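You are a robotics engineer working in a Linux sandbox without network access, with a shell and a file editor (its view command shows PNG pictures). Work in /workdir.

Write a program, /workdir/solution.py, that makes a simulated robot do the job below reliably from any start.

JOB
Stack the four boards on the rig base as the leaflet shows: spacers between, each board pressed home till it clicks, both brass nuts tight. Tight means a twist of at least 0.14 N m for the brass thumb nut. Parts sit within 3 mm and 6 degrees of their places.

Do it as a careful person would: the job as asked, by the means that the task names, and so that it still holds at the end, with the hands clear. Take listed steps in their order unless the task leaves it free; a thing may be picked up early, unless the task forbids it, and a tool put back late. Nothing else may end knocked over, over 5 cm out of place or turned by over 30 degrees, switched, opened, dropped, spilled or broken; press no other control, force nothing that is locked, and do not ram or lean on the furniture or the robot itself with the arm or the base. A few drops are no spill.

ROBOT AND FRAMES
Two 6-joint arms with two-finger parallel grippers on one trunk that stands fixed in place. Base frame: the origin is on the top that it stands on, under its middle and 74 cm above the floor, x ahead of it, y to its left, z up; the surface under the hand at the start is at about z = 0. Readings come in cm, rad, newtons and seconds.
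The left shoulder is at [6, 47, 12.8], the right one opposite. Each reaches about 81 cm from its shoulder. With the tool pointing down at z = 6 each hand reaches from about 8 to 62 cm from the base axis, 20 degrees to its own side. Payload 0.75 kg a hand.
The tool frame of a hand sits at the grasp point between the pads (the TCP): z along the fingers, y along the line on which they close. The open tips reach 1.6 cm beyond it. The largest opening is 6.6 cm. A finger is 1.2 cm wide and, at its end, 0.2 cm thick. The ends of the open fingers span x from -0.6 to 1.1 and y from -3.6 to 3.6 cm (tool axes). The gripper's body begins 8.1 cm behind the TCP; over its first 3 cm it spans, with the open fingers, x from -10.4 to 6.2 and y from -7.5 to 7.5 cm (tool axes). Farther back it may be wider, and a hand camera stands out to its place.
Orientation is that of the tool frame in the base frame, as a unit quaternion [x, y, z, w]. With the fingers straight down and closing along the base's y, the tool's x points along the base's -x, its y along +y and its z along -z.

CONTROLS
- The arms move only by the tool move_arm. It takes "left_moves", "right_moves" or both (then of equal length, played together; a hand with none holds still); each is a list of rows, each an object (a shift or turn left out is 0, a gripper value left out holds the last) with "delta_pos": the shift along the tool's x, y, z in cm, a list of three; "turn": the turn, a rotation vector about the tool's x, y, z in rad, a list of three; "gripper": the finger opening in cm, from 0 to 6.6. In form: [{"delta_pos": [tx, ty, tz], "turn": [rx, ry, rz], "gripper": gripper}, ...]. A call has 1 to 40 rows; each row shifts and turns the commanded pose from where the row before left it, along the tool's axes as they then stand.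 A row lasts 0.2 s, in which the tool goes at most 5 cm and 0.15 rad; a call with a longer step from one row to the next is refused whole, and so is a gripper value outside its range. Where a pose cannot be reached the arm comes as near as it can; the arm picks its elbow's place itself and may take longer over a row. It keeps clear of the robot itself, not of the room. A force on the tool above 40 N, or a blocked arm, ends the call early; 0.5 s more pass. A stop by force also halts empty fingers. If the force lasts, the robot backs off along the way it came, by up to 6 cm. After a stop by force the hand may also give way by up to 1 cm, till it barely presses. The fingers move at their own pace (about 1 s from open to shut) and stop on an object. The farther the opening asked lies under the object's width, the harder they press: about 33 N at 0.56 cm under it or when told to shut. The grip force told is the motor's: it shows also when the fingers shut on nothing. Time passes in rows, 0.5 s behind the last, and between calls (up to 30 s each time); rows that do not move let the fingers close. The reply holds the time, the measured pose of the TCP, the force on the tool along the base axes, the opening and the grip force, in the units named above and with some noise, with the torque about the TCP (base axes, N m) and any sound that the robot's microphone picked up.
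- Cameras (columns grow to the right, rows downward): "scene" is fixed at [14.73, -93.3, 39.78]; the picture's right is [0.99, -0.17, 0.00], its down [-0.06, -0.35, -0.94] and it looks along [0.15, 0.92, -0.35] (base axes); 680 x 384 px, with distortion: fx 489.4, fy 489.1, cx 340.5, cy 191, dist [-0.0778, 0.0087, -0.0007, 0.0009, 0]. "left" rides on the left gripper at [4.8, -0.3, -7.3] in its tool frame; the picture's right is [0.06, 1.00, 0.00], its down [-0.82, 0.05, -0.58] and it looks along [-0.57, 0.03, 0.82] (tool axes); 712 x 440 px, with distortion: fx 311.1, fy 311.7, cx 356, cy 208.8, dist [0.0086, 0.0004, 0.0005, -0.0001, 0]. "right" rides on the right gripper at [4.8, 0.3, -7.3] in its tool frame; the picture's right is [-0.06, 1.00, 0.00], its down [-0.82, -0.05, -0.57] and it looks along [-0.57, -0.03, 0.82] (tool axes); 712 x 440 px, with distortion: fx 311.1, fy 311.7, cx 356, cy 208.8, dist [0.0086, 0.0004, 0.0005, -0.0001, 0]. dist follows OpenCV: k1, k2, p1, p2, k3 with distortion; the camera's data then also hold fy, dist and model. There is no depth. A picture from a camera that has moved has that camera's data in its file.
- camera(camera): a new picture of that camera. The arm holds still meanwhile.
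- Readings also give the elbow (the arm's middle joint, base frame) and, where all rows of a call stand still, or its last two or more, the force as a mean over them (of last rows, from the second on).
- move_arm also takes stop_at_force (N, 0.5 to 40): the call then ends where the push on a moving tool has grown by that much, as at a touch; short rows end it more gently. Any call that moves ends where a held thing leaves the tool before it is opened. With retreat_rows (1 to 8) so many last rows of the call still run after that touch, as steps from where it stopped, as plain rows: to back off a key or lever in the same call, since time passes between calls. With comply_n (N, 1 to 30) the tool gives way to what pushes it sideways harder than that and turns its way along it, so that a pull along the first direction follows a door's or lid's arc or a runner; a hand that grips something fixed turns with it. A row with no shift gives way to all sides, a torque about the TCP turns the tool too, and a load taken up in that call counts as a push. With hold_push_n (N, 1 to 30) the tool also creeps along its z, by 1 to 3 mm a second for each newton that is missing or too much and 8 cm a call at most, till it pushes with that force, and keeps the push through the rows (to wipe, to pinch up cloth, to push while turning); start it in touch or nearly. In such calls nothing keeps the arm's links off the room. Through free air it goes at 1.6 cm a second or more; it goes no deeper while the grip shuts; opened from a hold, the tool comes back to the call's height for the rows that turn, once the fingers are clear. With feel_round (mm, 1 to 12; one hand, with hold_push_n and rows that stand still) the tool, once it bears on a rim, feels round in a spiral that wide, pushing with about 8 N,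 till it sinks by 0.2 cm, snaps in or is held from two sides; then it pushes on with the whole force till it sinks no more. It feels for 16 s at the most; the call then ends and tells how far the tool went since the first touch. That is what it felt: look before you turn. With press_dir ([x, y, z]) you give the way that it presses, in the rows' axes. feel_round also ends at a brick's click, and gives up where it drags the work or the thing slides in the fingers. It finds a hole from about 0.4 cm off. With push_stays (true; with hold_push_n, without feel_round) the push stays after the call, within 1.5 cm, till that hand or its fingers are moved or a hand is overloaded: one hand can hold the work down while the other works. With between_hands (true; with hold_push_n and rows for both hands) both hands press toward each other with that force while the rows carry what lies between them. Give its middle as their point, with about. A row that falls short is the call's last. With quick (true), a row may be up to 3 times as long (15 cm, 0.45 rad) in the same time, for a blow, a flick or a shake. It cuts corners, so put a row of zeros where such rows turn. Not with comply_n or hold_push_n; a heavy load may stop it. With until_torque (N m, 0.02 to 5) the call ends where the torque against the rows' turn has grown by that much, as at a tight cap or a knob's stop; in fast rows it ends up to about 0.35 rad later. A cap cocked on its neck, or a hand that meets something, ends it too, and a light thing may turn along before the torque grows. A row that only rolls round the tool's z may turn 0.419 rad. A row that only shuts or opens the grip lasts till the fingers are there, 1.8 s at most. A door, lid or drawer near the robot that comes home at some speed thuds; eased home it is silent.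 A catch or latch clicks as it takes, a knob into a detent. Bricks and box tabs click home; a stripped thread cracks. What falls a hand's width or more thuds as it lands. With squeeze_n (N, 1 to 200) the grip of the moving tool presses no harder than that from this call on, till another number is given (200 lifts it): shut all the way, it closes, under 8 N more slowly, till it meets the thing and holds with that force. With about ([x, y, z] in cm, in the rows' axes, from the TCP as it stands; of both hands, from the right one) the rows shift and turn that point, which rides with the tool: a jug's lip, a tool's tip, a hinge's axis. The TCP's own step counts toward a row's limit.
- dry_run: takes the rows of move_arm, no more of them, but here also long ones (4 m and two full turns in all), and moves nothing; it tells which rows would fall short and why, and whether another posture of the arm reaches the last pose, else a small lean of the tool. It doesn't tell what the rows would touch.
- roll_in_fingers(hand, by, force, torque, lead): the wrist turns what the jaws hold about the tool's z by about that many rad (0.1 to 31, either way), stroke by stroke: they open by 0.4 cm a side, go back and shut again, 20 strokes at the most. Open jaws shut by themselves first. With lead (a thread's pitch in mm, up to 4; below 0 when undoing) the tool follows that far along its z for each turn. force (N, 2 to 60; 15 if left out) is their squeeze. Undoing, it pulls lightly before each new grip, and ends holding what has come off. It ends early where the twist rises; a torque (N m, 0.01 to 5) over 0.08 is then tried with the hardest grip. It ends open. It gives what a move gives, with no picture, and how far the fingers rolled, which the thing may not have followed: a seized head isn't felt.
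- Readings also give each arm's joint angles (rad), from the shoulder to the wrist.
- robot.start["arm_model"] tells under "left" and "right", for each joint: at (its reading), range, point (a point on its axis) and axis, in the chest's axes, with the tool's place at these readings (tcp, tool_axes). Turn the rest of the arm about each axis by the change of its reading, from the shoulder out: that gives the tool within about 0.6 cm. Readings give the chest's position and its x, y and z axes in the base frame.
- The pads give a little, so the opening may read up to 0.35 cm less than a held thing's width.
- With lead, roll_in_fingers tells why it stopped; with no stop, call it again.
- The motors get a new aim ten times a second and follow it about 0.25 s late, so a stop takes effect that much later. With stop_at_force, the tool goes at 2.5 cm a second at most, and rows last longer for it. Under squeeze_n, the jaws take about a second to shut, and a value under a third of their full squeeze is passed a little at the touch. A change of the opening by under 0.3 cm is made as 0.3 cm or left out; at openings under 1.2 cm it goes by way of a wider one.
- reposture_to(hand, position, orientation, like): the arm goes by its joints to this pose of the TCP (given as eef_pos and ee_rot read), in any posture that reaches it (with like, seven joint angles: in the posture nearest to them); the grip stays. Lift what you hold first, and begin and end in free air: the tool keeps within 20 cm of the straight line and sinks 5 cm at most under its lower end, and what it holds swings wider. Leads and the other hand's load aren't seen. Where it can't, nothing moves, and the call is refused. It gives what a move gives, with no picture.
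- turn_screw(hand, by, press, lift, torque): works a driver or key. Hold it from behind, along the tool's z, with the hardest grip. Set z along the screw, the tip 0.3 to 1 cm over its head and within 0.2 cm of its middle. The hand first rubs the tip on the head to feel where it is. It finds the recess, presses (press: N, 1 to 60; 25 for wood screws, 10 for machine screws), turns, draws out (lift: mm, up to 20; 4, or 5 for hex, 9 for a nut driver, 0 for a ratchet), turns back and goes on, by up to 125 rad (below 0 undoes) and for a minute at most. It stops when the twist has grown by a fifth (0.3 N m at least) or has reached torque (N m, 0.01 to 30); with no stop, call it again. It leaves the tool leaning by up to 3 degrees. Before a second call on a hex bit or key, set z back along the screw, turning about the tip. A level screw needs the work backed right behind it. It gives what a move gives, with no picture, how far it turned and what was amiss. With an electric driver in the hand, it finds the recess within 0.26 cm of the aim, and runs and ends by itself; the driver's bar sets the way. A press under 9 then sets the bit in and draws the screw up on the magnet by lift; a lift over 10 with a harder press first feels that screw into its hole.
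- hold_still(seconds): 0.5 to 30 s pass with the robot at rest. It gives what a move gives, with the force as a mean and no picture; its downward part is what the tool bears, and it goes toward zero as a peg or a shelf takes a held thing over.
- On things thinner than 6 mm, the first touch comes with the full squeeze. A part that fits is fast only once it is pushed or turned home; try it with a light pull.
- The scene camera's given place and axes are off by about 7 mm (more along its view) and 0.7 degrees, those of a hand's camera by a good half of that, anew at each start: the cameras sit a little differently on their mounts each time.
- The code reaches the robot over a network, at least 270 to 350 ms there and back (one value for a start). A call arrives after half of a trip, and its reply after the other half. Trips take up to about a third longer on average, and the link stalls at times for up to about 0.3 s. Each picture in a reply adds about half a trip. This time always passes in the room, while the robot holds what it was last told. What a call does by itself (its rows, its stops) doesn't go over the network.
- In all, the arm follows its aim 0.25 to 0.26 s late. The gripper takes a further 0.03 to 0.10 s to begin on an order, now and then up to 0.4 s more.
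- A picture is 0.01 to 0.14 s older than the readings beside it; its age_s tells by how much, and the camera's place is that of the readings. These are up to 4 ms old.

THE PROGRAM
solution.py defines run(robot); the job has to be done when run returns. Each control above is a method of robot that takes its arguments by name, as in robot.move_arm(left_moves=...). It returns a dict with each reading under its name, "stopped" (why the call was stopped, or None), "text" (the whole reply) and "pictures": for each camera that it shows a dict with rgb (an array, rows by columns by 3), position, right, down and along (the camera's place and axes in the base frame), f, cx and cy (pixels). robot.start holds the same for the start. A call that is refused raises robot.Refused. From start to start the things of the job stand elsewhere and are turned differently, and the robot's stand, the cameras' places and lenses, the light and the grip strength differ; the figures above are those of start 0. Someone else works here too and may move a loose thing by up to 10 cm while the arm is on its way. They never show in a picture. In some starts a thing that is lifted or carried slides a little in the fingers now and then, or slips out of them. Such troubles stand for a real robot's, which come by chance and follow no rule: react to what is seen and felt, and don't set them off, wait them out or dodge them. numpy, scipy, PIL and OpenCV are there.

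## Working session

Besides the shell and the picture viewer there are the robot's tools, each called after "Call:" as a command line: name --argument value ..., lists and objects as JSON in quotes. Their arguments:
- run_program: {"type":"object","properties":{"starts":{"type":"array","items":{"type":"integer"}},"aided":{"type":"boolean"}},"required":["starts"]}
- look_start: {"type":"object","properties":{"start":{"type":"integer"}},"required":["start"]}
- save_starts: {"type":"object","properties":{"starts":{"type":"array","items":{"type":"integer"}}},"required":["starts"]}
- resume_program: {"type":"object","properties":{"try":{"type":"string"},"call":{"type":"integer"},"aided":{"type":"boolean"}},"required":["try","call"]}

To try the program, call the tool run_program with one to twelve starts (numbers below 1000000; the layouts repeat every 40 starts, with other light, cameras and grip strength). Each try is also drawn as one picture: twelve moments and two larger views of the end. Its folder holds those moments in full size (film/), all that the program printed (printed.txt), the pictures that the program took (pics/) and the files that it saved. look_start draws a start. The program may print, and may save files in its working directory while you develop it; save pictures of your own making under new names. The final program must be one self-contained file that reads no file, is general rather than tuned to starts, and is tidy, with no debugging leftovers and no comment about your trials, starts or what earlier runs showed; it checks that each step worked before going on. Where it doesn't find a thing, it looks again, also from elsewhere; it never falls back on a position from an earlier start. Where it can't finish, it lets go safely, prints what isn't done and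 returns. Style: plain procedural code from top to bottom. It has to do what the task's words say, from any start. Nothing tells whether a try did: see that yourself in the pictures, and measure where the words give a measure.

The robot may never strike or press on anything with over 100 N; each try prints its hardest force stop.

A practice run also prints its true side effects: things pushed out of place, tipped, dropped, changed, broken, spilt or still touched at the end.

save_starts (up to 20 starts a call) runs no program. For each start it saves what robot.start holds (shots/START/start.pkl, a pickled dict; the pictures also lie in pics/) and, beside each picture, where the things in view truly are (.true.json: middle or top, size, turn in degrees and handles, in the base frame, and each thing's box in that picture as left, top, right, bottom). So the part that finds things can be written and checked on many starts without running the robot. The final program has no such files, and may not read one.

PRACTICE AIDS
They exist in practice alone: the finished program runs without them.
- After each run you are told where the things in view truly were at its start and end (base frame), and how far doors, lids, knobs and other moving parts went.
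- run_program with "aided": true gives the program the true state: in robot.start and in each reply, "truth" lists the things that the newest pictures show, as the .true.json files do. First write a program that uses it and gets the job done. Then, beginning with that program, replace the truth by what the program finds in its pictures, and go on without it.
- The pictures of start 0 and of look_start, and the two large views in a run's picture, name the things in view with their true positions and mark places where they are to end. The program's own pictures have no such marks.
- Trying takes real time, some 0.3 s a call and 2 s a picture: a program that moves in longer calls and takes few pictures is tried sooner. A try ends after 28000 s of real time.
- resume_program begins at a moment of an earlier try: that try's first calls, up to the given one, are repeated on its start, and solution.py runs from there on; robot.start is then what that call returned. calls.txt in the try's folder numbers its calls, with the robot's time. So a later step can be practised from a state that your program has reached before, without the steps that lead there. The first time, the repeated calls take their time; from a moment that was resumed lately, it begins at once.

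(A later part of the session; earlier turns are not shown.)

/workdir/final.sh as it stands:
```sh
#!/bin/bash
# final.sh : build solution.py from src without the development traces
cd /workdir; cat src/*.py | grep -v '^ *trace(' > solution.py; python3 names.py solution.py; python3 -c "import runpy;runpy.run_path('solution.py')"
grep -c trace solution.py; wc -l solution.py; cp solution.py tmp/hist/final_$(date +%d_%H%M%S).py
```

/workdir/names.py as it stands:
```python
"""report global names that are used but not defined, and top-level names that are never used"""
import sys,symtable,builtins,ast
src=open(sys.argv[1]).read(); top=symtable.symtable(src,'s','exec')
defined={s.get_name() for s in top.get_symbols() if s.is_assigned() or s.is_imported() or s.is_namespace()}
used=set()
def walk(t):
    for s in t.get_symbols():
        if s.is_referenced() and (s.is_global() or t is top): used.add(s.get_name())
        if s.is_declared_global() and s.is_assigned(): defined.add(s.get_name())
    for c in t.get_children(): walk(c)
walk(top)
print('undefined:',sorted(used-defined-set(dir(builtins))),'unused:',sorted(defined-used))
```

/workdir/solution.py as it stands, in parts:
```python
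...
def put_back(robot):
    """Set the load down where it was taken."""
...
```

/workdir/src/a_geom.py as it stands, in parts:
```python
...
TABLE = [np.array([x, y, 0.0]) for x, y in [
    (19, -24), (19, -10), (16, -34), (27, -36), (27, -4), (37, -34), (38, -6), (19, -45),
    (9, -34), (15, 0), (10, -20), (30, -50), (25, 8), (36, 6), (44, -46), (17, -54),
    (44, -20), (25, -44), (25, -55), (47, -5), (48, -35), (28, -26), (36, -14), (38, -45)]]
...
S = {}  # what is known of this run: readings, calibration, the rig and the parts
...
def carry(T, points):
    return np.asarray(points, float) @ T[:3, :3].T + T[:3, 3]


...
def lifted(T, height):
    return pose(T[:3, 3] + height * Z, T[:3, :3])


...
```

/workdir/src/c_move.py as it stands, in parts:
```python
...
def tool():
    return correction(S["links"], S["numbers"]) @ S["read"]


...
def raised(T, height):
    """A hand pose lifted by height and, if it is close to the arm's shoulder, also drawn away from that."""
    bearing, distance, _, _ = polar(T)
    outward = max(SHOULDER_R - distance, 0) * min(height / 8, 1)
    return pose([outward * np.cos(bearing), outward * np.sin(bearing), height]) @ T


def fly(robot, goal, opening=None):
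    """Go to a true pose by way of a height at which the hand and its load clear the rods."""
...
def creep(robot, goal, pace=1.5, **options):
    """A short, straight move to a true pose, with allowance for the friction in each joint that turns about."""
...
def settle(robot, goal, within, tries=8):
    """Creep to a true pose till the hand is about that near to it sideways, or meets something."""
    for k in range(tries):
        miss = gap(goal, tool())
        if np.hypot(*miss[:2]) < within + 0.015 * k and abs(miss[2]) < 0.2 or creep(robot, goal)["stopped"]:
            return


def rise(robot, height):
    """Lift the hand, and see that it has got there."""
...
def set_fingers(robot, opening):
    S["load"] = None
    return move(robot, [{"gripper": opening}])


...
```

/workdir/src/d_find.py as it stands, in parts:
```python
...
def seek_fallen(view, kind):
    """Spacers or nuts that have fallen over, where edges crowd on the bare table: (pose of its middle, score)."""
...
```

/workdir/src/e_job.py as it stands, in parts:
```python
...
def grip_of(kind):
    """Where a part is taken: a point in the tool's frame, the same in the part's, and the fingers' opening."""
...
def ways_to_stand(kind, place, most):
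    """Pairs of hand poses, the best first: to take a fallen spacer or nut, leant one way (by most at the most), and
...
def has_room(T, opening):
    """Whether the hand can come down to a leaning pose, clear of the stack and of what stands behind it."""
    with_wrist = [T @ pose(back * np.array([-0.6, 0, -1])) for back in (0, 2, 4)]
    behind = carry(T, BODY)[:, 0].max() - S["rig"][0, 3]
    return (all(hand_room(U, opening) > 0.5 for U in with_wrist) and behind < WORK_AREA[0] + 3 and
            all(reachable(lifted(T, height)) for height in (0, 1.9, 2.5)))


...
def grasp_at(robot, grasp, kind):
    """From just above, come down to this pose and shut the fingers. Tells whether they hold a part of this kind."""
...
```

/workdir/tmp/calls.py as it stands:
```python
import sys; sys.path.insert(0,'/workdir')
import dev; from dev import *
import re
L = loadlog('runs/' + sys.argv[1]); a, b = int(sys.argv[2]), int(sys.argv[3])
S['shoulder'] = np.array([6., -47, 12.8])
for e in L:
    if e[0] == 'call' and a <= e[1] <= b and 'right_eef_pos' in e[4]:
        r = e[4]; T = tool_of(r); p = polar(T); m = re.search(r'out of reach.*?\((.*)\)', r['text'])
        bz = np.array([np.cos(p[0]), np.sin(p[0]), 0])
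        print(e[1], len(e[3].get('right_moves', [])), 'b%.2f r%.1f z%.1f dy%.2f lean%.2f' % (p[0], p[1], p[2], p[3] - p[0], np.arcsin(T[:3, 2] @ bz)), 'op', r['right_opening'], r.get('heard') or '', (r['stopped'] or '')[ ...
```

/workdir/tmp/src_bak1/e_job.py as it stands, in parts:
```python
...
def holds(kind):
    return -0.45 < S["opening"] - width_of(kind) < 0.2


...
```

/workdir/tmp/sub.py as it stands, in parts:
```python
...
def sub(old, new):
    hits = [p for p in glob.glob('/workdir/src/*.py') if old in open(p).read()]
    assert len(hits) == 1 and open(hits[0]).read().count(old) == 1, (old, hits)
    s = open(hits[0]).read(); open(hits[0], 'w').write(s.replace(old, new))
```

```bash
cd /workdir && cat src/f_run.py; python3 tmp/calls.py 066_start4090 520 545; python3 tmp/calls.py 066_start4090 600 612
```

```text
# ---------------------------------------------------------------- onto the rods

def rod_place(rod, height):
    return S["rig"] @ flat(HOLE_X, rod * HOLE_Y, 0, height)


def hand_for(held, rod, height):
    """The hand pose that puts its load on a rod (0: on both), with the load's underside at this height."""
    place = rod_place(rod, height) if rod else lifted(S["rig"], height + BOARD_THICK)
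    return place @ inverse(held)


def depth_of(held):
    """How far the load's underside is below the rods' tips."""
    return ROD_TOP - (tool() @ held)[2, 3] + (BOARD_THICK if S["load"] in ORDER else 0)


def offset_of(held, rod):
    """The level shift from where a rod (0: both) is taken to be to where the load is."""
    return gap(tool() @ held, hand_for(held, rod, ROD_TOP) @ held)[:3] * [1, 1, 0]


def hover(robot, held, rod):
    """Carry the load to above its rod (0: both), and measure load and rig on the way. Gives the load's pose in the
    tool's frame, and whether all looks well: both were seen, and a round part has not slid down the fingers."""
    if not rod:  # a board hides the rig below it
        aside = carry(S["rig"], [-18, 0, 21])
        yaw = max(polar(hand_for(held, rod, ROD_TOP))[3], polar(pose(aside))[0] - 2.7)
        fly(robot, within_reach(hand(aside, yaw) @ pose(3 * X)))
        view, before = look(robot), S["rig"]
        held, _ = track_load(view, held)
        if held[2, 3] > SLID_OUT:
            return held, False
        rig_seen = track_rig(view, held)
        if np.hypot(*gap(S["rig"], before)[:2]) < 0.2:  # it has not moved, and a look from above is the finer one
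            S["rig"] = before
    fly(robot, hand_for(held, rod, ROD_TOP + (1.5 if rod else 2.6)))
    view = look(robot)
    now, seen = track_load(view, held)
    if rod:
        return now, track_rig(view, now) and seen and now[0, 3] < held[0, 3] + 0.2
    return now, rig_seen and seen


def feel_for_rod(robot):
    """Feel round with a load that bears on a rod's tip, till it sinks."""
    reply = press_down(robot, 5, feel_round=3)
    for _ in range(3):
        if not reply["stopped"]:  # only a stop brings the command back from the search to where the hand is
            reply = move(robot, rows_along([S["read"], lifted(S["read"], -0.4)]), stop_at_force=0.5)


def thread(robot, held, rod):
    """Slip the load over the tip of a rod (0: of both), by feel if need be. Tells whether it went on."""
    bearing = polar(S["rig"])[0]
    short = flat(-0.06 * np.cos(bearing), -0.06 * np.sin(bearing), 0)  # the arm yields outward at a touch
    creep(robot, short @ hand_for(held, rod, ROD_TOP + 0.8))
    settle(robot, short @ hand_for(held, rod, ROD_TOP + 0.35), 0.05)
    trace("aligned", gap(hand_for(held, rod, ROD_TOP + 0.35), tool()))
    creep(robot, short @ hand_for(held, rod, ROD_TOP - 0.6), 0.3)
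    trace("down", gap(hand_for(held, rod, ROD_TOP), tool()))
    if 0.1 < depth_of(held) < 0.28 and np.linalg.norm(offset_of(held, rod)) < 0.3:
        creep(robot, lifted(tool(), -0.4), 0.3)
        trace("further", gap(hand_for(held, rod, ROD_TOP), tool()))
    if depth_of(held) < 0.28:
        feel_for_rod(robot)
        trace("felt", gap(hand_for(held, rod, ROD_TOP), tool()))
    if depth_of(held) < 0.28:
        return False
    if rod and np.linalg.norm(offset_of(held, rod)) < min(depth_of(held), 0.55):
        return True
    view, dragged = look(robot), pose(offset_of(held, rod)) @ S["rig"]
    now, _ = track_load(view, held)
    if rod:  # the load is beside its rod, or else it has dragged the rig along
        return track_rig(view, now, [dragged]) and np.linalg.norm(offset_of(now, rod)) < 0.35 and depth_of(now) > 0.15
    if abs(gap(now, held)[4]) > 0.06 or depth_of(now) < 0.15:  # a board that only one rod has entered tilts
        return False
    if np.linalg.norm(offset_of(held, rod)) > 0.3:
        S["rig"] = dragged
    return True


def deliver(robot, kind, rod, wary):
    """Fetch a part, thread it on its rod (0: on both), lower it and let go; or else put it back and tell False."""
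    held = pick(robot, kind)
    if rod and joints_for(hand_for(held, rod, ROD_TOP + 2)) is None:
        held = held @ flat(0, 0, np.pi)
    held, well = hover(robot, held, rod)
    if (rod or held[2, 3] <= SLID_OUT) and (well or not wary) and thread(robot, held, rod):
        creep(robot, hand_for(held, rod, seat_of(kind) + {"nut": 0, "spacer": 0.1}.get(kind, 0.4)))
        trace("seated", gap(hand_for(held, rod, seat_of(kind)), tool()))
        if depth_of(held) > ROD_TOP - seat_of(kind) - 1.1:
            return True
    trace("PUT BACK")
    put_back(robot)
    locate_rig(robot)
    return False


def seat_of(kind):
    """The height at which the underside of the next part of this kind comes to rest."""
    return THREAD_TOP if kind == "nut" else stack_top() + (kind in ORDER) * ROUND["spacer"]["high"]


def is_in_place(robot, kind, rod):
    """Whether a part of this kind is seen on its rod (0: on both), from one side or another."""
    yaw = polar(tool())[3]
    for yaw in (yaw, wrap(yaw + 0.7), wrap(yaw - 0.7)):
        place = rod_place(rod, seat_of(kind)) if rod else lifted(S["rig"], seat_of(kind) + BOARD_THICK + 0.15)
        fly(robot, within_reach(looking_at(place[:3, 3] + Z, SAFE, yaw, 0, 0.28)))
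        view = look(robot)
        if kind == "spacer":
            track_rig(view)
            face = circle(rod_place(rod, seat_of(kind) + ROUND[kind]["high"])[:3, 3], 0.43, GREY, 12)[:, :3]
            trace("spacer", colour_names(view, face).count("white"))
            seen = colour_names(view, face).count("white") >= 7
        elif kind == "nut":
            seen = find_round(view, kind, place) is not None
        else:
            fit = fit_outline(view, view["camera"], board_outline(kind), place,
                              [0.3, 0.3, 0.3, 0.03, 0.03, 0.05], (10, 7, 5, 3, 2, 2))
            trace("board", fit[1], fit[2], gap(fit[0], place))
            seen = fit[1] > 0.6 and fit[2] > 25
        if seen:
            return True
    return False


def put_on(robot, kind, rod):
    """Get a part of this kind onto its rod (0: onto both), and see that it is there."""
    wary = True
    for _ in range(6):
        try:
            if not deliver(robot, kind, rod, wary):
                wary = False
                continue
        except Lost:
            print(f"The {kind} {RODS[rod]} left the fingers.")
            trace("LOST", tool()[:3, 3])
        let_go = tool()
        set_fingers(robot, min(grip_of(kind)[2], ROUND[kind]["r"] * 2 + 1) if rod else OPEN)
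        rise(robot, max(ROD_TOP + 2.5 - let_go[2, 3], 2) if on_rig(let_go) else 2)
        for _ in range(2):
            if on_rig(let_go) and is_in_place(robot, kind, rod):
                return
            locate_rig(robot)
        seek_again(robot, let_go)
    raise Failed(f"the {kind} did not go onto its rod")


def press_home(robot, colour):
    """Press the top board down with the fingertips, harder step by step till it clicks."""
    yaw = across(S["rig"], polar(tool())[3])
    for place in (colour, "headers", colour, "headers"):
        x, opening = PRESS_AT[place]
        height = stack_top() + (1.5 if place == "headers" else 0.9)
        spot = hand(carry(S["rig"], [x, 0, height]), yaw) @ pose([-0.4, 0, -TIP])
        set_fingers(robot, opening)
        fly(robot, lifted(spot, 1))
        settle(robot, spot, 0.08, 4)
        for force in range(15, 31, 3):
            if not S["clicks"]:
                press_down(robot, force, 8)
                trace("pressed", force, 0, S["clicks"], gap(lifted(spot, -0.9), tool()))
        rise(robot, 3)
        if S["clicks"]:
            return
        locate_rig(robot)
    raise Failed(f"the {colour} board did not click")


# ---------------------------------------------------------------- the nuts

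def roll_rows(angle, step):
    """Rows that roll the wrist to this angle, slowly at first."""
    rest = angle - S["q"][5]
    sizes = np.minimum(0.3 * np.arange(1, int(abs(rest) / step) + 4), 1)
    return [{"turn": [0, 0, rest * size / sizes.sum()]} for size in sizes]


def turn_nut(robot, torques, doubt):
    """One stroke of the wrist, pressing down lest the rig turn along. It goes inch by inch till so many steps in a
    row (doubt) have shown the nut to run free, then fast till the twist rises, then inch by inch again.
    Gives "free", "snug" or "tight"."""
    free, state = 0, "snug" if doubt > 2 else "free"
    while S["q"][5] < SWING + 0.1 and holds("nut"):
        reply = move(robot, [{"turn": [0, 0, 0.04]}] + [{}] * 3, hold_push_n=NUT_PUSH)
        torques.append(reply["right_ft_torque"][2])
        twists = torques - np.median(torques[:10])
        trace("inch", S["q"][5], twists[-1], tool()[2, 3])
        if (twists > TIGHT).sum() + 3 * (twists > 2 * TIGHT).sum() >= 7:
            return "tight"
        if twists[-1] > TIGHT:
            state, doubt = "snug", doubt and 12
        free = free + 1 if twists[-1] < SNUG else 0
        if not doubt and free == 4:  # the fingers have slid off the nut's flats
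            break
        if doubt and free >= doubt:
            if not move(robot, roll_rows(SWING, 0.16), until_torque=SNUG, hold_push_n=NUT_PUSH)["stopped"]:
                return "free"
            free, doubt, state = 0, 0, "snug"
    return state


def over(nut, height):
    """The hand pose at this height above a nut, at the wrist's present yaw."""
    return hand(nut[:3, 3] + height * Z, polar(tool())[3]) @ pose(-0.1 * X)


def tighten(robot, rod):
    """Screw the nut down stroke by stroke. For each the hand rolls back above the nut and centres on it anew."""
    nut, torques, state = rod_place(rod, THREAD_TOP - 0.1), [], "free"
    set_fingers(robot, 3.8)
    for _ in range(20):
        move(robot, roll_rows(-SWING, 0.4))
        S["aim"][5] = S["q"][5] - FRICTION[5]
        settle(robot, over(nut, NUT_GRIP + 1.8), 0.2, 4)
        seen = find_round(look(robot), "nut", nut)
        nut = nut if seen is None else seen
        settle(robot, over(nut, NUT_GRIP), 0.15, 4)
        unstrained = nudge(S["read"], -jacobian(S["q"]) @ trail())  # so that the arm does not pull at the rig
        move(robot, [dict(rows_along([S["read"], unstrained])[0], gripper=0)] + [{}] * 4)
        trace("grip", S["opening"], carry(inverse(tool()), nut[:3, 3]), tool()[2, 3])
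        gripped = holds("nut")
        if gripped:
            state = turn_nut(robot, torques, 12 if state == "snug" else 2)
            nut[2, 3] = max(nut[2, 3] - 0.06, THREAD_TOP - 0.45)
        trace("rolled", state, S["q"][5], S["opening"], carry(inverse(tool()), nut[:3, 3]), tool()[2, 3], [t['yaw'] for t in truths(robot, 'rig base')])
        move(robot, [{"delta_pos": [0, 0, -0.6 * gripped]}, {"gripper": 3.8}])
        S["aim"] = S["q"].copy()
        rise(robot, 2)
        if state == "tight":
            twist = sorted(torques)[-2] - np.median(torques[:10])
            print(f"The nut {RODS[rod]} is tightened with a twist of {twist:.2f} N m.")
            return
        if not gripped:
            locate_rig(robot)
            nut = rod_place(rod, nut[2, 3])
            fly(robot, hand(nut[:3, 3] + 5 * Z), 3.8)
    raise Failed("a nut did not get tight")


# ---------------------------------------------------------------- the job

def build(robot, steps):
    """Do the steps in their order, and strike each off the list once it is done."""
    park_left_arm(robot)
    for view in calibrate(robot):
        note_parts(view)
    survey(robot)
    while steps:
        kind, rod = steps[0]
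        S["clicks"] = 0
        put_on(robot, kind, rod)
        if kind in ORDER:
            S["level"] += 1
            press_home(robot, kind)
        elif kind == "nut":
            tighten(robot, rod)
        steps.pop(0)


def withdraw(robot):
    """Set down whatever the hand still holds, and take the hand away from the work."""
    if S["load"]:
        put_back(robot)
    if holds("nut"):
        set_fingers(robot, 3.8)
    fly(robot, hand([26, -36, 25]))
    set_fingers(robot, OPEN)


def run(robot):
    begin(robot)
    steps = [step for colour in ORDER for step in (("spacer", -1), ("spacer", 1), (colour, 0))]
    steps += [("nut", -1), ("nut", 1)]
    try:
        build(robot, steps)
        print("The four boards are stacked and clicked home, and both nuts are tight.")
    except (Failed, robot.Refused, np.linalg.LinAlgError) as trouble:
        print(f"Stopped, because {trouble}. Not done:", ", ".join(f"{kind} {RODS[rod]}" for kind, rod in steps))
    try:
        withdraw(robot)
    except (Failed, Lost, robot.Refused) as trouble:
        print("The hand could not be taken clear:", trouble)
520 23 b0.94 r37.1 z3.1 dy0.90 lean-0.39 op 2.34   
521 1 b0.94 r37.0 z3.0 dy0.90 lean-0.40 op 3.82   
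522 3 b0.94 r37.3 z5.9 dy0.89 lean-0.41 op 3.82   
523 20 b0.91 r39.1 z24.5 dy0.00 lean0.00 op 6.59   
525 2 b0.91 r38.5 z23.5 dy0.00 lean-0.02 op 6.59   
527 2 b0.91 r35.6 z24.1 dy0.00 lean-0.01 op 6.59   
529 15 b0.92 r36.8 z4.6 dy-0.76 lean0.22 op 4.3   
530 2 b0.92 r36.8 z3.9 dy-0.75 lean0.21 op 4.3   
531 2 b0.92 r37.0 z3.8 dy-0.75 lean0.22 op 4.3   
532 4 b0.92 r36.9 z2.1 dy-0.75 lean0.21 op 4.3   
533 1 b0.92 r36.9 z2.0 dy-0.75 lean0.21 op 2.3   
534 3 b0.92 r37.1 z4.7 dy-0.76 lean0.22 op 0.0  stopped in row 3 (right hand): the held  
535 13 b1.03 r29.3 z4.9 dy-0.85 lean0.20 op 0.0   
536 3 b1.03 r29.3 z3.1 dy-0.87 lean0.19 op 0.0   
537 2 b1.03 r29.2 z2.2 dy-0.86 lean0.19 op 0.0   
538 1 b1.03 r29.3 z2.2 dy-0.86 lean0.19 op 4.27   
539 3 b1.03 r29.4 z5.5 dy-0.85 lean0.20 op 4.27   
540 15 b0.95 r25.7 z24.2 dy0.00 lean0.01 op 6.58   
542 3 b1.01 r28.6 z23.5 dy0.01 lean-0.03 op 6.58   
544 2 b1.06 r31.0 z23.9 dy0.00 lean-0.02 op 6.58   
600 27 b0.90 r38.1 z4.8 dy-1.60 lean-0.01 op 4.27   
601 2 b0.90 r38.2 z4.2 dy-1.60 lean-0.01 op 4.27   
602 2 b0.89 r38.1 z3.7 dy-1.60 lean-0.01 op 4.27   
603 2 b0.89 r38.1 z3.9 dy-1.60 lean-0.01 op 4.27   
604 4 b0.90 r38.3 z3.1 dy-1.60 lean-0.00 op 4.16   
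605 2 b0.90 r38.3 z3.1 dy-1.60 lean0.00 op 4.13   
606 1 b0.90 r39.2 z3.1 dy-1.58 lean0.03 op 2.21   
607 3 b0.89 r38.2 z3.8 dy-1.60 lean-0.02 op 2.21   
608 3 b0.90 r39.2 z5.5 dy-1.58 lean0.03 op 2.21   
609 12 b0.90 r39.2 z11.6 dy-1.58 lean0.03 op 0.0  stopped in row 3 (right hand): the held  
```

```bash
cd /workdir && cat tmp/calls.py; ls runs/066_start4090 | head -30; grep -h -o "stopped in row[^\"']*" runs/06*/trace.txt runs/05*/calls.txt 2>/dev/null | sed 's/[0-9][0-9.]*/N/g' | sort | uniq -c | sort -rn | head -20; cat devhook.py
```

```text
import sys; sys.path.insert(0,'/workdir')
import dev; from dev import *
import re
L = loadlog('runs/' + sys.argv[1]); a, b = int(sys.argv[2]), int(sys.argv[3])
S['shoulder'] = np.array([6., -47, 12.8])
for e in L:
    if e[0] == 'call' and a <= e[1] <= b and 'right_eef_pos' in e[4]:
        r = e[4]; T = tool_of(r); p = polar(T); m = re.search(r'out of reach.*?\((.*)\)', r['text'])
        bz = np.array([np.cos(p[0]), np.sin(p[0]), 0])
        print(e[1], len(e[3].get('right_moves', [])), 'b%.2f r%.1f z%.1f dy%.2f lean%.2f' % (p[0], p[1], p[2], p[3] - p[0], np.arcsin(T[:3, 2] @ bz)), 'op', r['right_opening'], r.get('heard') or '', (r['stopped'] or '')[:40], m.group(1)[:80] if m else '')
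calls.txt
film
film.png
log.pkl
pics
printed.txt
solution.py
trace.txt
      4 stopped in row N (right hand): the torque grew by the amount asked; the commanded pose is now the measured on N
      2 stopped in row N (right hand): the held thing left the tool; the commanded pose is now the measured one N
      2 stopped in row N (right hand): the force on the tool passed its limit at N N (the readings are from after the N
      2 stopped in row N (right hand): the force on the tool passed its limit at N N (the readings are from after th N
      1 stopped in row N (right hand): it sank and bears again, or is held from two sides; the commanded pose is now t N

# ---- development hooks (never part of the final file)
import pickle, time, traceback, copy
np.set_printoptions(suppress=True, linewidth=200, precision=2)
class Spy:
    def __init__(self, robot):
        self._r = robot; self.start = robot.start; self.Refused = robot.Refused; self.n = 0; self.truth = robot.start.get('truth')
    def __getattr__(self, name):
        def call(**k):
            r = getattr(self._r, name)(**k)
            if name != 'dry_run': self.n += 1
            if isinstance(r, dict):
                if r.get('truth'): self.truth = r['truth']
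                dump('call', self.n, name, k, {a: b for a, b in r.items() if a != 'pictures'})
                if r.get('heard') or r.get('stopped'): LOG('  !', self.n, name, r.get('heard'), (r.get('stopped') or '')[:110], r.get('right_opening'))
            return r
        return call
def dump(*a):
    with open('log.pkl', 'ab') as f: pickle.dump(a, f)
def LOG(*a):
    with open('trace.txt', 'a') as f: print(*a, file=f)
def fmt(x):
    if isinstance(x, np.ndarray) and x.shape == (6,): return str((x * [10, 10, 10, 57, 57, 57]).round(1))
    if isinstance(x, (float, np.floating)): return '%.2f' % x
    return str(x)
def trace(tag, *a):
    r = S['reply']; LOG('  ', ROBOT.n, tag, *map(fmt, a), *([] if tag in ('rig', 'load', 'board', 'round', 'spacer', 'fallen', 'calibration') else ['F', r['right_wrist_force'], 'Tz', r['right_ft_torque'][2]]))
_look = look
def look(robot):
    v = _look(robot); w = dict(v); w['rgb'] = cv2.imencode('.png', v['rgb'].astype(np.uint8))[1]; w.pop('clear')
    dump('view', robot.n, w, S.get('tag'), {k: v for k, v in S.items() if k not in ('reply', 'sightings')}); return v
def snap(robot):
    dump('state', robot.n, {k: v for k, v in S.items() if k != 'reply'})
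def tie(robot):
    t = [t for t in robot.start.get('truth') or [] if t['name'] == 'rig base'] or truths(robot, 'rig base')
    if t: t = t[0]; S['own'] = S['rig'] @ inverse(flat(*t['centre'][:2], np.radians(t['yaw'] + 90)))
def own(p): return carry(S['own'], p)
def truths(robot, name): return [t for t in robot.truth or [] if t['name'] == name]
def tagged(name):
    f = globals()[name]
    def g(robot, *a, **k):
        old = S.get('tag'); S['tag'] = name
        if name == 'survey' and 'own' not in S: tie(robot)
        if name in ('put_on', 'stand_up') or name == 'tighten': snap(robot); LOG(robot.n, name, *[x for x in a if not isinstance(x, np.ndarray)], 't', S['reply']['clock'])
        try: return f(robot, *a, **k)
        finally: S['tag'] = old
    globals()[name] = g
for _n in ('calibrate', 'survey', 'pick', 'hover', 'put_on', 'is_in_place', 'stand_up', 'next_part', 'locate_rig', 'tighten'): tagged(_n)
def restore(robot, run, n):
    global ROBOT
    robot = ROBOT = Spy(robot); robot.n = n; S.update(load=None, clicks=0)
    with open(f'/workdir/runs/{run}/log.pkl', 'rb') as f:
        while True:
            try: e = pickle.load(f)
            except EOFError: break
            if e[1] > n: break
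            if e[0] == 'state': S.update(e[2])
            if e[0] == 'view': S.update(e[4])
            if e[0] == 'call' and 'right_eef_pos' in e[4]: last = e[4]
            if e[0] == 'call' and e[4].get('truth'): robot.truth = e[4]['truth']
    note(last); S.setdefault('aim', S['q'].copy()); snap(robot); return robot
_run = run
def run(robot):
    global ROBOT
    robot = ROBOT = Spy(robot)
    try: _run(robot)
    except Exception: LOG(' | '.join(traceback.format_exc().split('\n')[-8:])); print(traceback.format_exc()[-120:])
    snap(robot); LOG('end', robot.n)
```

```bash
cd /workdir && cat exp/e25.py; tail -60 runs/066_start4090/trace.txt | cut -c1-220; cat runs/066_start4090/printed.txt | tail -20 | cut -c1-220
```

```text
def run(robot):
    global ROBOT
    start = robot.start
    robot = ROBOT = Spy(robot); robot.n = 403
    S.update(pickle.load(open('/workdir/tmp/S4090.pkl', 'rb'))); S.update(load=None, clicks=0, parts=[], missed=[np.array([25.2, -21.7, 0])])
    note(start); S['aim'] = S['q'].copy()
    rng = np.random.default_rng(5); DROPS = 6
    def odd(): return [(t['centre'], t['tilt']) for t in robot.truth or [] if 'brass' in t['name'] and t['centre'][2] < 5]
    _tip = tip_up
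    def logged(robot, kind, place, lean):
        W = list(ways_to_stand(kind, place, lean)); o = grip_of(kind)[2] + 0.5
        k = next((k for k, (g, r) in enumerate(W) if has_room(g, o) and has_room(r, o)), None)
        LOG(robot.n, '   way', '#' if k is None else 't' if k < len(W) - 40 else 'erdd'[(k - len(W) + 40) // 10], place[:3, 3], place[:3, 2])
        return _tip(robot, kind, place, lean)
    globals()['tip_up'] = logged
    try:
        for k in range(DROPS + 1):
            n0 = robot.n
            try: held = pick(robot, 'nut')
            except Lost:
                at = tool(); set_fingers(robot, 3.8); rise(robot, 2); seek_again(robot, at); LOG('== slipped', odd()); continue
            LOG(robot.n, '== PICKED after', robot.n - n0)
            if k == DROPS: put_back(robot); break
            while True:
                off = [rng.uniform(-8.5, -6.5), rng.uniform(-6, 6)] if k % 2 == 0 else [rng.uniform(-4, 3), rng.choice([-1, 1]) * rng.uniform(8.8, 10)]
                p = S['rig'][:3, 3] + [*off, rng.uniform(3.2, 4)]
                goal = hand(p, polar(pose(p))[0] + rng.uniform(-2.5, 2.5), rng.choice([-1, 1]) * rng.uniform(0.6, 0.9))
                if has_room(goal, 4.0): break
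            fly(robot, goal); set_fingers(robot, 3.8); rise(robot, 3)
            seek_again(robot, pose(p + [*rng.uniform(-3, 3, 2), 0])); S['missed'] = S['missed'][-1:]
            LOG(robot.n, '== DROPPED from', p, odd(), 'known', len(known('nut')))
    except Exception: LOG('== FAIL', traceback.format_exc()[-170:].strip(), odd())
    snap(robot)
405 stand_up nut t 738.2
   407 fallen [(array([ 27.98, -19.87,   1.18]), array([ 0.98, -0.17,  0.  ]), np.float64(0.87))]
407    way r [ 27.98 -19.87   1.18] [ 0.98 -0.17  0.  ]
   422 fallen [(array([ 20.75, -21.82,   1.18]), array([ 0.98, -0.17,  0.  ]), np.float64(0.82))]
422    way t [ 20.75 -21.82   1.18] [ 0.98 -0.17  0.  ]
   437 round 0.78 31 [-0.06  0.03 -0.01]
443 == PICKED after 40
448 == DROPPED from [ 28.78 -17.99   3.61] [([29.0, -17.9, 1.0], 52)] known 0
450 stand_up nut t 831.9
   452 fallen [(array([ 28.87, -17.55,   1.21]), array([-0.68,  0.39,  0.61]), np.float64(1.0)), (array([ 28.85, -17.5 ,   1.21]), array([-0.68,  0.39,  0.61]), np.float64(0.99))]
452    way t [ 28.87 -17.55   1.21] [-0.68  0.39  0.61]
   469 round 1.00 40 [ 0.02 -0.   -0.08]
475 == PICKED after 27
480 == DROPPED from [ 32.01 -31.68   3.72] [([30.7, -30.5, 1.0], 52)] known 0
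482 stand_up nut t 910.0
   484 fallen [(array([ 31.03, -30.47,   1.21]), array([ 0.6 , -0.51,  0.61]), np.float64(0.96)), (array([ 31.08, -30.37,   1.21]), array([ 0.51, -0.6 ,  0.61]), np.float64(0.98))]
484    way e [ 31.08 -30.37   1.21] [ 0.51 -0.6   0.61]
   498 fallen [(array([ 20.71, -21.74,   1.21]), array([ 0.6 , -0.51,  0.61]), np.float64(0.98)), (array([ 20.76, -21.82,   1.21]), array([ 0.6 , -0.51,  0.61]), np.float64(0.95))]
498    way t [ 20.71 -21.74   1.21] [ 0.6  -0.51  0.61]
   514 round 0.88 35 [ 0.02  0.01 -0.03]
519 == PICKED after 39
524 == DROPPED from [ 27.71 -17.13   3.25] [([28.0, -18.0, 1.0], 52)] known 0
526 stand_up nut t 995.4
   528 fallen [(array([ 27.97, -17.53,   1.21]), array([-0.14,  0.78,  0.61]), np.float64(0.96))]
528    way e [ 27.97 -17.53   1.21] [-0.14  0.78  0.61]
  ! 534 move_arm None stopped in row 3 (right hand): the held thing left the tool; the commanded pose is now the measured one 0.0
   541 fallen []
   543 fallen []
   545 fallen []
   547 fallen []
   549 fallen []
597 stand_up nut t 1137.8
   599 fallen [(array([ 29.66, -17.24,   1.18]), array([ 0.77, -0.64,  0.  ]), np.float64(0.77))]
599    way r [ 29.66 -17.24   1.18] [ 0.77 -0.64  0.  ]
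  ! 609 move_arm None stopped in row 3 (right hand): the held thing left the tool; the commanded pose is now the measured one 0.0
== FAIL ^^^^^^^^^^^^^^^^^^^^^^^^^^^^^
  File "solution.py", line 461, in fly
    raise Failed("the arm was stopped on its way")
<run_path>.Failed: the arm was stopped on its way [([24.7, -13.8, 1.2], 90)]
```

```bash
cd /workdir && cat tmp/sub.py; cat > tmp/edit_a.py <<'EOF'
import sys; sys.path.insert(0, '/workdir/tmp')
from sub import sub
sub('''def holds(kind):
    return -0.45 <''', '''def holds(kind):
    """Whether the fingers' opening fits a part of this kind. A "fallen" one may be held any way round."""
    if kind == "fallen":
        return S["opening"] > 0.8
    return -0.45 <''')
sub('''    opening, spot = grip_of(kind)[2] + 0.5, place[:3, 3]
    for grasp, release in ways_to_stand(kind, place, lean):
        if has_room(grasp, opening) and has_room(release, opening):
            fly(robot, raised(grasp, 2.5), opening)
            grasp_at(robot, grasp, kind)
            if 0.8 < S["opening"] < opening - 0.5:
                rise(robot, 2.5)
                fly(robot, raised(release, 2.5))
                settle(robot, lifted(release, 0.8), 0.3, 3)
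                creep(robot, release)
                spot = carry(release, Z)
            set_fingers(robot, opening)
            rise(robot, 3)
            break
    return spot
''', '''    opening, spot = grip_of(kind)[2] + 0.5, place[:3, 3]
    for grasp, release in ways_to_stand(kind, place, lean):
        if has_room(grasp, opening) and has_room(release, opening):
            break
    else:
        return spot
    fly(robot, raised(grasp, 2.5), opening)
    grasp_at(robot, grasp, kind)
    if holds("fallen") and S["opening"] < opening - 0.5:
        S["load"], S["taken"] = "fallen", (dict(kind=kind, place=place), grasp)
        try:
            rise(robot, 2.5)
            fly(robot, raised(release, 2.5))
            settle(robot, lifted(release, 0.8), 0.3, 3)
            creep(robot, release)
        except Lost:
            print(f"The fallen {kind} left the fingers.")
        spot = np.r_[carry(tool(), Z)[:2], spot[2]]
    set_fingers(robot, opening)
    rise(robot, 3)
    return spot
''')
sub('''    fallen, last = [], (S["missed"] or TABLE[:1])[-1]
    everywhere = sorted(TABLE, key=lambda place: np.linalg.norm(place - last))
    for places, least in ((S["missed"][::-1], 0.75), (everywhere, 0)):
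        for place in places:
''', '''    likeliest = S["missed"][::-1]
    everywhere = likeliest + sorted(TABLE, key=lambda place: np.linalg.norm(place - (likeliest + TABLE)[0]))
    for places, least in ((likeliest, 0.75), (everywhere, 0), (everywhere, 0)):
        fallen = []
        for place in places:
''')
sub('''        near = [(place, score) for place, score in seek_fallen(view, kind) if np.linalg.norm(place[:3, 3] - spot) < 5]
''', '''        near = [(place, score) for place, score in seek_fallen(view, kind) if np.linalg.norm(place[:3, 3] - spot) < 6]
''')
EOF
python3 tmp/edit_a.py && ./mk.sh exp/e25.py && grep -n "def next_part" -A18 src/e_job.py
```

```text
import glob
def sub(old, new):
    hits = [p for p in glob.glob('/workdir/src/*.py') if old in open(p).read()]
    assert len(hits) == 1 and open(hits[0]).read().count(old) == 1, (old, hits)
    s = open(hits[0]).read(); open(hits[0], 'w').write(s.replace(old, new))
undefined: [] unused: ['copy', 'own', 'restore', 'time']
147:def next_part(robot, kind):
148-    """The part of this kind to take next. If none is known, seek it: first where parts went missing."""
149-    likeliest = S["missed"][::-1]
150-    everywhere = likeliest + sorted(TABLE, key=lambda place: np.linalg.norm(place - (likeliest + TABLE)[0]))
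151-    for places, least in ((likeliest, 0.75), (everywhere, 0), (everywhere, 0)):
152-        fallen = []
153-        for place in places:
154-            if not known(kind):
155-                view = look_down_on(robot, place)
156-                note_parts(view)
157-                fallen += seek_fallen(view, kind) if kind in ROUND and not known(kind) else []
158-        for place, score in sorted(fallen, key=lambda fit: -fit[1])[:5]:
159-            if score > least and not known(kind):
160-                stand_up(robot, kind, place[:3, 3])
161-    if not known(kind):
162-        raise Failed(f"no {kind} was found")
163-    return min(known(kind), key=lambda part: (part["score"] < 0.4, from_boards(part)))
164-
165-
```

Call:
resume_program --try "058_start4090" --call 403 --aided true

```text
start 4090: the program ran to its end; ended at 1352 s after 280 calls; force stops 0; side effects: none; picture: runs/067_start4090/film.png
truly, at the start (base frame, cm): nylon spacer middle [21.6, -19.0, 0.8], turned -91.0 degrees; nylon spacer middle [26.1, -26.7, 0.8], turned -92.0 degrees; nylon spacer middle [22.2, -9.7, 0.8], turned -75.0 degrees; nylon spacer middle [27.6, -32.7, 0.8], turned -108.0 degrees; nylon spacer middle [13.7, -14.3, 0.8], turned -80.0 degrees; nylon spacer middle [30.2, -45.1, 0.8], turned -111.0 degrees; nylon spacer middle [15.7, -3.6, 0.8], turned -55.0 degrees; nylon spacer middle [24.3, -39.0, 0.8], turned -99.0 degrees; green rig board middle [44.6, -37.5, 1.1], turned -93.0 degrees; red rig board middle [32.1, -5.6, 1.1], turned -94.0 degrees; blue rig board middle [36.2, -37.5, 1.1], turned -78.0 degrees; white rig board middle [42.6, -4.9, 1.1], turned -104.0 degrees; brass thumb nut middle [21.7, -26.5, 0.9], turned -112.0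 degrees; brass thumb nut middle [25.2, -21.7, 0.9], turned -76.0 degrees; thumb nut middle [28.0, 36.2, 11.4], turned -90.0 degrees; processor card middle [28.0, 33.2, 6.6], turned -90.0 degrees
truly, at the end (base frame, cm): nylon spacer middle [35.1, -26.3, 4.3], turned -133.0 degrees; nylon spacer middle [35.1, -26.4, 7.7], turned -154.0 degrees; nylon spacer middle [35.1, -26.4, 2.6], turned -116.0 degrees; nylon spacer middle [35.0, -26.3, 6.0], turned -125.0 degrees; green rig board middle [35.5, -22.2, 3.5], turned -88.0 degrees; red rig board middle [35.5, -22.2, 5.2], turned -88.0 degrees; blue rig board middle [35.5, -22.2, 6.9], turned -88.0 degrees; white rig board middle [35.5, -22.2, 8.6], turned -88.0 degrees; brass thumb nut middle [35.1, -26.4, 9.5], turned -163.0 degrees; brass thumb nut middle [42.4, -33.4, 1.0], turned -137.0 degrees; rig base middle [35.5, -22.2, 4.8], turned -88.0 degrees; thumb nut middle [28.0, 36.2, 11.4], turned -90.0 degrees; processor card middle [28.0, 33.2, 6.6], turned -90.0 degrees; card stand middle [27.0, 44.0, 2.2], turned -90.0 degrees; cage lid middle [28.0, 29.0, 11.5], turned -90.0 degrees; new card middle [28.0, 30.4, 6.6], turned -90.0 degrees
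```

```bash
cd /workdir; cut -c1-200 runs/067_start4090/trace.txt; cat runs/067_start4090/printed.txt | tail
```

```text
405 stand_up nut t 738.2
   407 fallen [(array([ 28.04, -19.82,   1.18]), array([ 0.98, -0.17,  0.  ]), np.float64(0.9))]
407    way r [ 28.04 -19.82   1.18] [ 0.98 -0.17  0.  ]
   421 fallen [(array([ 20.54, -21.89,   1.18]), array([ 0.98, -0.17,  0.  ]), np.float64(0.84))]
421    way t [ 20.54 -21.89   1.18] [ 0.98 -0.17  0.  ]
   436 round 0.82 33 [-0.01  0.02 -0.05]
441 == PICKED after 38
446 == DROPPED from [ 28.78 -17.99   3.61] [([28.8, -18.6, 1.0], 52)] known 0
448 stand_up nut t 829.5
   450 fallen [(array([ 28.65, -18.32,   1.21]), array([-0.79,  0.  ,  0.61]), np.float64(0.98)), (array([ 28.63, -18.27,   1.21]), array([-0.79,  0.  ,  0.61]), np.float64(0.99))]
450    way t [ 28.63 -18.27   1.21] [-0.79  0.    0.61]
   468 round 0.95 38 [ 0.03 -0.03 -0.04]
473 == PICKED after 27
478 == DROPPED from [ 32.01 -31.68   3.72] [([31.2, -30.2, 1.0], 52)] known 0
480 stand_up nut t 902.4
   482 fallen [(array([ 31.54, -29.96,   1.21]), array([ 0.78, -0.14,  0.61]), np.float64(0.74))]
482    way e [ 31.54 -29.96   1.21] [ 0.78 -0.14  0.61]
   495 fallen [(array([ 20.86, -21.6 ,   1.21]), array([ 0.74, -0.27,  0.61]), np.float64(0.97)), (array([ 20.78, -21.85,   1.21]), array([0.78, 0.14, 0.61]), np.float64(0.73))]
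495    way t [ 20.86 -21.6    1.21] [ 0.74 -0.27  0.61]
   510 round 0.80 32 [-0.1  -0.01 -0.01]
515 == PICKED after 37
520 == DROPPED from [ 27.71 -17.13   3.25] [([28.3, -17.9, 1.0], 52)] known 0
522 stand_up nut t 986.8
   524 fallen [(array([ 28.28, -17.39,   1.21]), array([-0.27,  0.74,  0.61]), np.float64(0.98))]
524    way e [ 28.28 -17.39   1.21] [-0.27  0.74  0.61]
   537 fallen [(array([ 20.8 , -21.59,   1.21]), array([-0.27,  0.74,  0.61]), np.float64(0.95))]
537    way t [ 20.8  -21.59   1.21] [-0.27  0.74  0.61]
   551 round 0.78 31 [-0.02  0.03 -0.03]
556 == PICKED after 36
561 == DROPPED from [ 31.79 -12.03   3.2 ] [([31.4, -12.9, 1.0], 52)] known 0
563 stand_up nut t 1072.1
   565 fallen [(array([ 31.58, -12.37,   1.21]), array([0.39, 0.68, 0.61]), np.float64(0.96)), (array([ 31.53, -12.34,   1.21]), array([0.51, 0.6 , 0.61]), np.float64(0.96))]
565    way e [ 31.53 -12.34   1.21] [0.51 0.6  0.61]
   579 fallen [(array([ 21.01, -21.62,   1.21]), array([0.51, 0.6 , 0.61]), np.float64(0.9)), (array([ 21.03, -21.77,   1.18]), array([0.5 , 0.87, 0.  ]), np.float64(0.8))]
579    way t [ 21.01 -21.62   1.21] [0.51 0.6  0.61]
   595 round 0.80 32 [-0.05  0.03 -0.02]
600 == PICKED after 39
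605 == DROPPED from [ 29.05 -15.78   3.78] [([29.7, -16.6, 1.0], 52)] known 0
607 stand_up nut t 1162.0
   609 fallen [(array([ 29.58, -16.17,   1.21]), array([-0.6 ,  0.51,  0.61]), np.float64(0.9)), (array([ 29.58, -16.2 ,   1.21]), array([-0.6 ,  0.51,  0.61]), np.float64(0.92))]
609    way t [ 29.58 -16.2    1.21] [-0.6   0.51  0.61]
   626 fallen [(array([ 28.9 , -16.79,   1.18]), array([-1.,  0.,  0.]), np.float64(0.87)), (array([ 29.  , -17.44,   1.18]), array([-1.,  0.,  0.]), np.float64(0.87))]
626    way t [ 28.9  -16.79   1.18] [-1.  0.  0.]
   643 round 0.95 38 [ 0.01 -0.01 -0.04]
649 == PICKED after 44
654 == DROPPED from [ 36.33 -31.51   3.47] [([35.9, -31.2, 1.0], 52)] known 0
656 stand_up nut t 1288.5
   658 fallen [(array([ 36.13, -31.08,   1.21]), array([ 0.39, -0.68,  0.61]), np.float64(0.99))]
658    way t [ 36.13 -31.08   1.21] [ 0.39 -0.68  0.61]
   676 round 0.90 36 [-0.   -0.   -0.05]
682 == PICKED after 28
  ! 683 move_arm None stopped in row 7 (right hand): the held thing left the tool; the commanded pose is now the measured one 0.0
== FAIL reply = move(robot, rows[first:first + 40])
  File "solution.py", line 415, in move
    raise Lost("a part left the fingers")
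<run_path>.Lost: a part left the fingers [([42.4, -33.4, 1.0], 52)]
```

```bash
cd /workdir && cat > tmp/edit_b.py <<'EOF'
import sys; sys.path.insert(0, '/workdir/tmp')
from sub import sub
sub('''    if S["load"]:
        put_back(robot)
    if holds("nut"):''', '''    try:
        if S["load"]:
            put_back(robot)
    except Lost:
        print("A part left the fingers on its way back.")
    if holds("nut"):''')
sub('''    except (Failed, Lost, robot.Refused) as trouble:
        print("The hand''', '''    except (Failed, robot.Refused) as trouble:
        print("The hand''')
EOF
python3 tmp/edit_b.py && ./final.sh && cp solution.py tmp/final_068.py && awk 'length > 120' solution.py; grep -n "truth\|LOG\|open(" solution.py; diff tmp/final_057.py solution.py | head -200
```

```text
undefined: [] unused: ['run']
1
1465 solution.py
29c29
< WORK_AREA = (11.0, 30.0)  # how far behind and beside the rig a fallen part is sought: other things stand beyond
---
> WORK_AREA = (12.0, 30.0)  # how far behind and beside the rig parts are sought: the leaflet and more stand beyond
37c37
< FOOT_R, FOOT_TOP, MAST_R = 11.2, 10.0, 5.0
---
> FOOT_R, FOOT_TOP, SHOULDER_R, MAST_R = 11.2, 10.0, 18.0, 5.0
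402a403,405
>     """Whether the fingers' opening fits a part of this kind. A "fallen" one may be held any way round."""
>     if kind == "fallen":
>         return S["opening"] > 0.8
441a445,451
> def raised(T, height):
>     """A hand pose lifted by height and, if it is close to the arm's shoulder, also drawn away from that."""
>     bearing, distance, _, _ = polar(T)
>     outward = max(SHOULDER_R - distance, 0) * min(height / 8, 1)
>     return pose([outward * np.cos(bearing), outward * np.sin(bearing), height]) @ T
> 
> 
444,445c454,455
<     for _ in range(3):
<         way = [within_reach(lifted(T, SAFE - T[2, 3])) for T in (tool(), goal) if T[2, 3] < SAFE - 0.5]
---
>     for _ in range(4):
>         way = [within_reach(raised(T, SAFE - T[2, 3])) for T in (tool(), goal) if T[2, 3] < SAFE - 0.5]
448c458,462
<         if tool()[2, 3] > SAFE - 0.5:  # from the middle of its reach the arm has a better way
---
>         if S["reply"]["stopped"]:  # it has met something, and would meet it again
>             break
>         if tool()[2, 3] < SAFE - 0.5:
>             creep(robot, tool() @ pose(-3 * Z))
>         else:  # from the middle of its reach the arm has a better way
477,478c491,492
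<     """Lift the hand straight up, and see that it has got there."""
<     goal = lifted(tool(), height)
---
>     """Lift the hand, and see that it has got there."""
>     goal = raised(tool(), height)
734c748
<         if rim > 0.08:
---
>         if rim > 0.08 and in_work_area(flat(x, y, 0), 7):
789c803
< def in_work_area(place):
---
> def in_work_area(place, wider=0.0):
791c805
<     return behind < WORK_AREA[0] and abs(beside) < WORK_AREA[1]
---
>     return behind < WORK_AREA[0] and abs(beside) < WORK_AREA[1] + wider
961c975
<     to set it down, leant the other way. The last ones only take it by its ends to where there is more room."""
---
>     to set it down, leant the other way. The last ones only move it, as it lies, to where there is more room."""
971c985,986
<     for lean, yaw in product((0, 0.3, -0.3, 0.6, -0.6), (heading + np.pi / 2, heading - np.pi / 2)):
---
>     for skew, lean, turn in product(np.radians([90, 0, 45, -45]), (0, 0.3, -0.3, 0.6, -0.6), (0, np.pi)):
>         yaw = heading + skew + turn
976c991
<     """Whether the hand can come down to a leaning pose with its wrist, too, clear of the stack."""
---
>     """Whether the hand can come down to a leaning pose, clear of the stack and of what stands behind it."""
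978c993,994
<     return (all(hand_room(U, opening) > 0.5 for U in with_wrist) and
---
>     behind = carry(T, BODY)[:, 0].max() - S["rig"][0, 3]
>     return (all(hand_room(U, opening) > 0.5 for U in with_wrist) and behind < WORK_AREA[0] + 3 and
987,996d1002
<             fly(robot, lifted(grasp, 2.5), opening)
<             grasp_at(robot, grasp, kind)
<             if 0.8 < S["opening"] < opening - 0.5:
<                 rise(robot, 2.5)
<                 fly(robot, lifted(release, 2.5))
<                 settle(robot, lifted(release, 0.8), 0.3, 3)
<                 creep(robot, release)
<                 spot = carry(release, Z)
<             set_fingers(robot, opening)
<             rise(robot, 3)
997a1004,1019
>     else:
>         return spot
>     fly(robot, raised(grasp, 2.5), opening)
>     grasp_at(robot, grasp, kind)
>     if holds("fallen") and S["opening"] < opening - 0.5:
>         S["load"], S["taken"] = "fallen", (dict(kind=kind, place=place), grasp)
>         try:
>             rise(robot, 2.5)
>             fly(robot, raised(release, 2.5))
>             settle(robot, lifted(release, 0.8), 0.3, 3)
>             creep(robot, release)
>         except Lost:
>             print(f"The fallen {kind} left the fingers.")
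>         spot = np.r_[carry(tool(), Z)[:2], spot[2]]
>     set_fingers(robot, opening)
>     rise(robot, 3)
1008c1030
<         near = [(place, score) for place, score in seek_fallen(view, kind) if np.linalg.norm(place[:3, 3] - spot) < 5]
---
>         near = [(place, score) for place, score in seek_fallen(view, kind) if np.linalg.norm(place[:3, 3] - spot) < 6]
1020,1022c1042,1045
<     fallen, last = [], (S["missed"] or TABLE[:1])[-1]
<     everywhere = sorted(TABLE, key=lambda place: np.linalg.norm(place - last))
<     for places, least in ((S["missed"][::-1], 0.75), (everywhere, 0)):
---
>     likeliest = S["missed"][::-1]
>     everywhere = likeliest + sorted(TABLE, key=lambda place: np.linalg.norm(place - (likeliest + TABLE)[0]))
>     for places, least in ((likeliest, 0.75), (everywhere, 0), (everywhere, 0)):
>         fallen = []
1094c1117
<     fly(robot, lifted(grasp, 3))
---
>     fly(robot, raised(grasp, 3))
1147c1170
<     facing = rim[:, 6:8] @ eye[:2] / np.linalg.norm(eye[:2])
---
>     between, facing = np.abs(rim[:, 6]) > 0.55, rim[:, 6:8] @ eye[:2] > size["r"] + 0.6
1149c1172
<     return np.vstack([rim[np.abs(facing) > 0.55], hem[facing > 0.55], bore[:12 * (kind == "nut")]])
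---
>     return np.vstack([rim[between], hem[between & facing], bore[:12 * (kind == "nut")]])
1419,1420c1442,1446
<     if S["load"]:
<         put_back(robot)
---
>     try:
>         if S["load"]:
>             put_back(robot)
>     except Lost:
>         print("A part left the fingers on its way back.")
1438c1464
<     except (Failed, Lost, robot.Refused) as trouble:
---
>     except (Failed, robot.Refused) as trouble:
```

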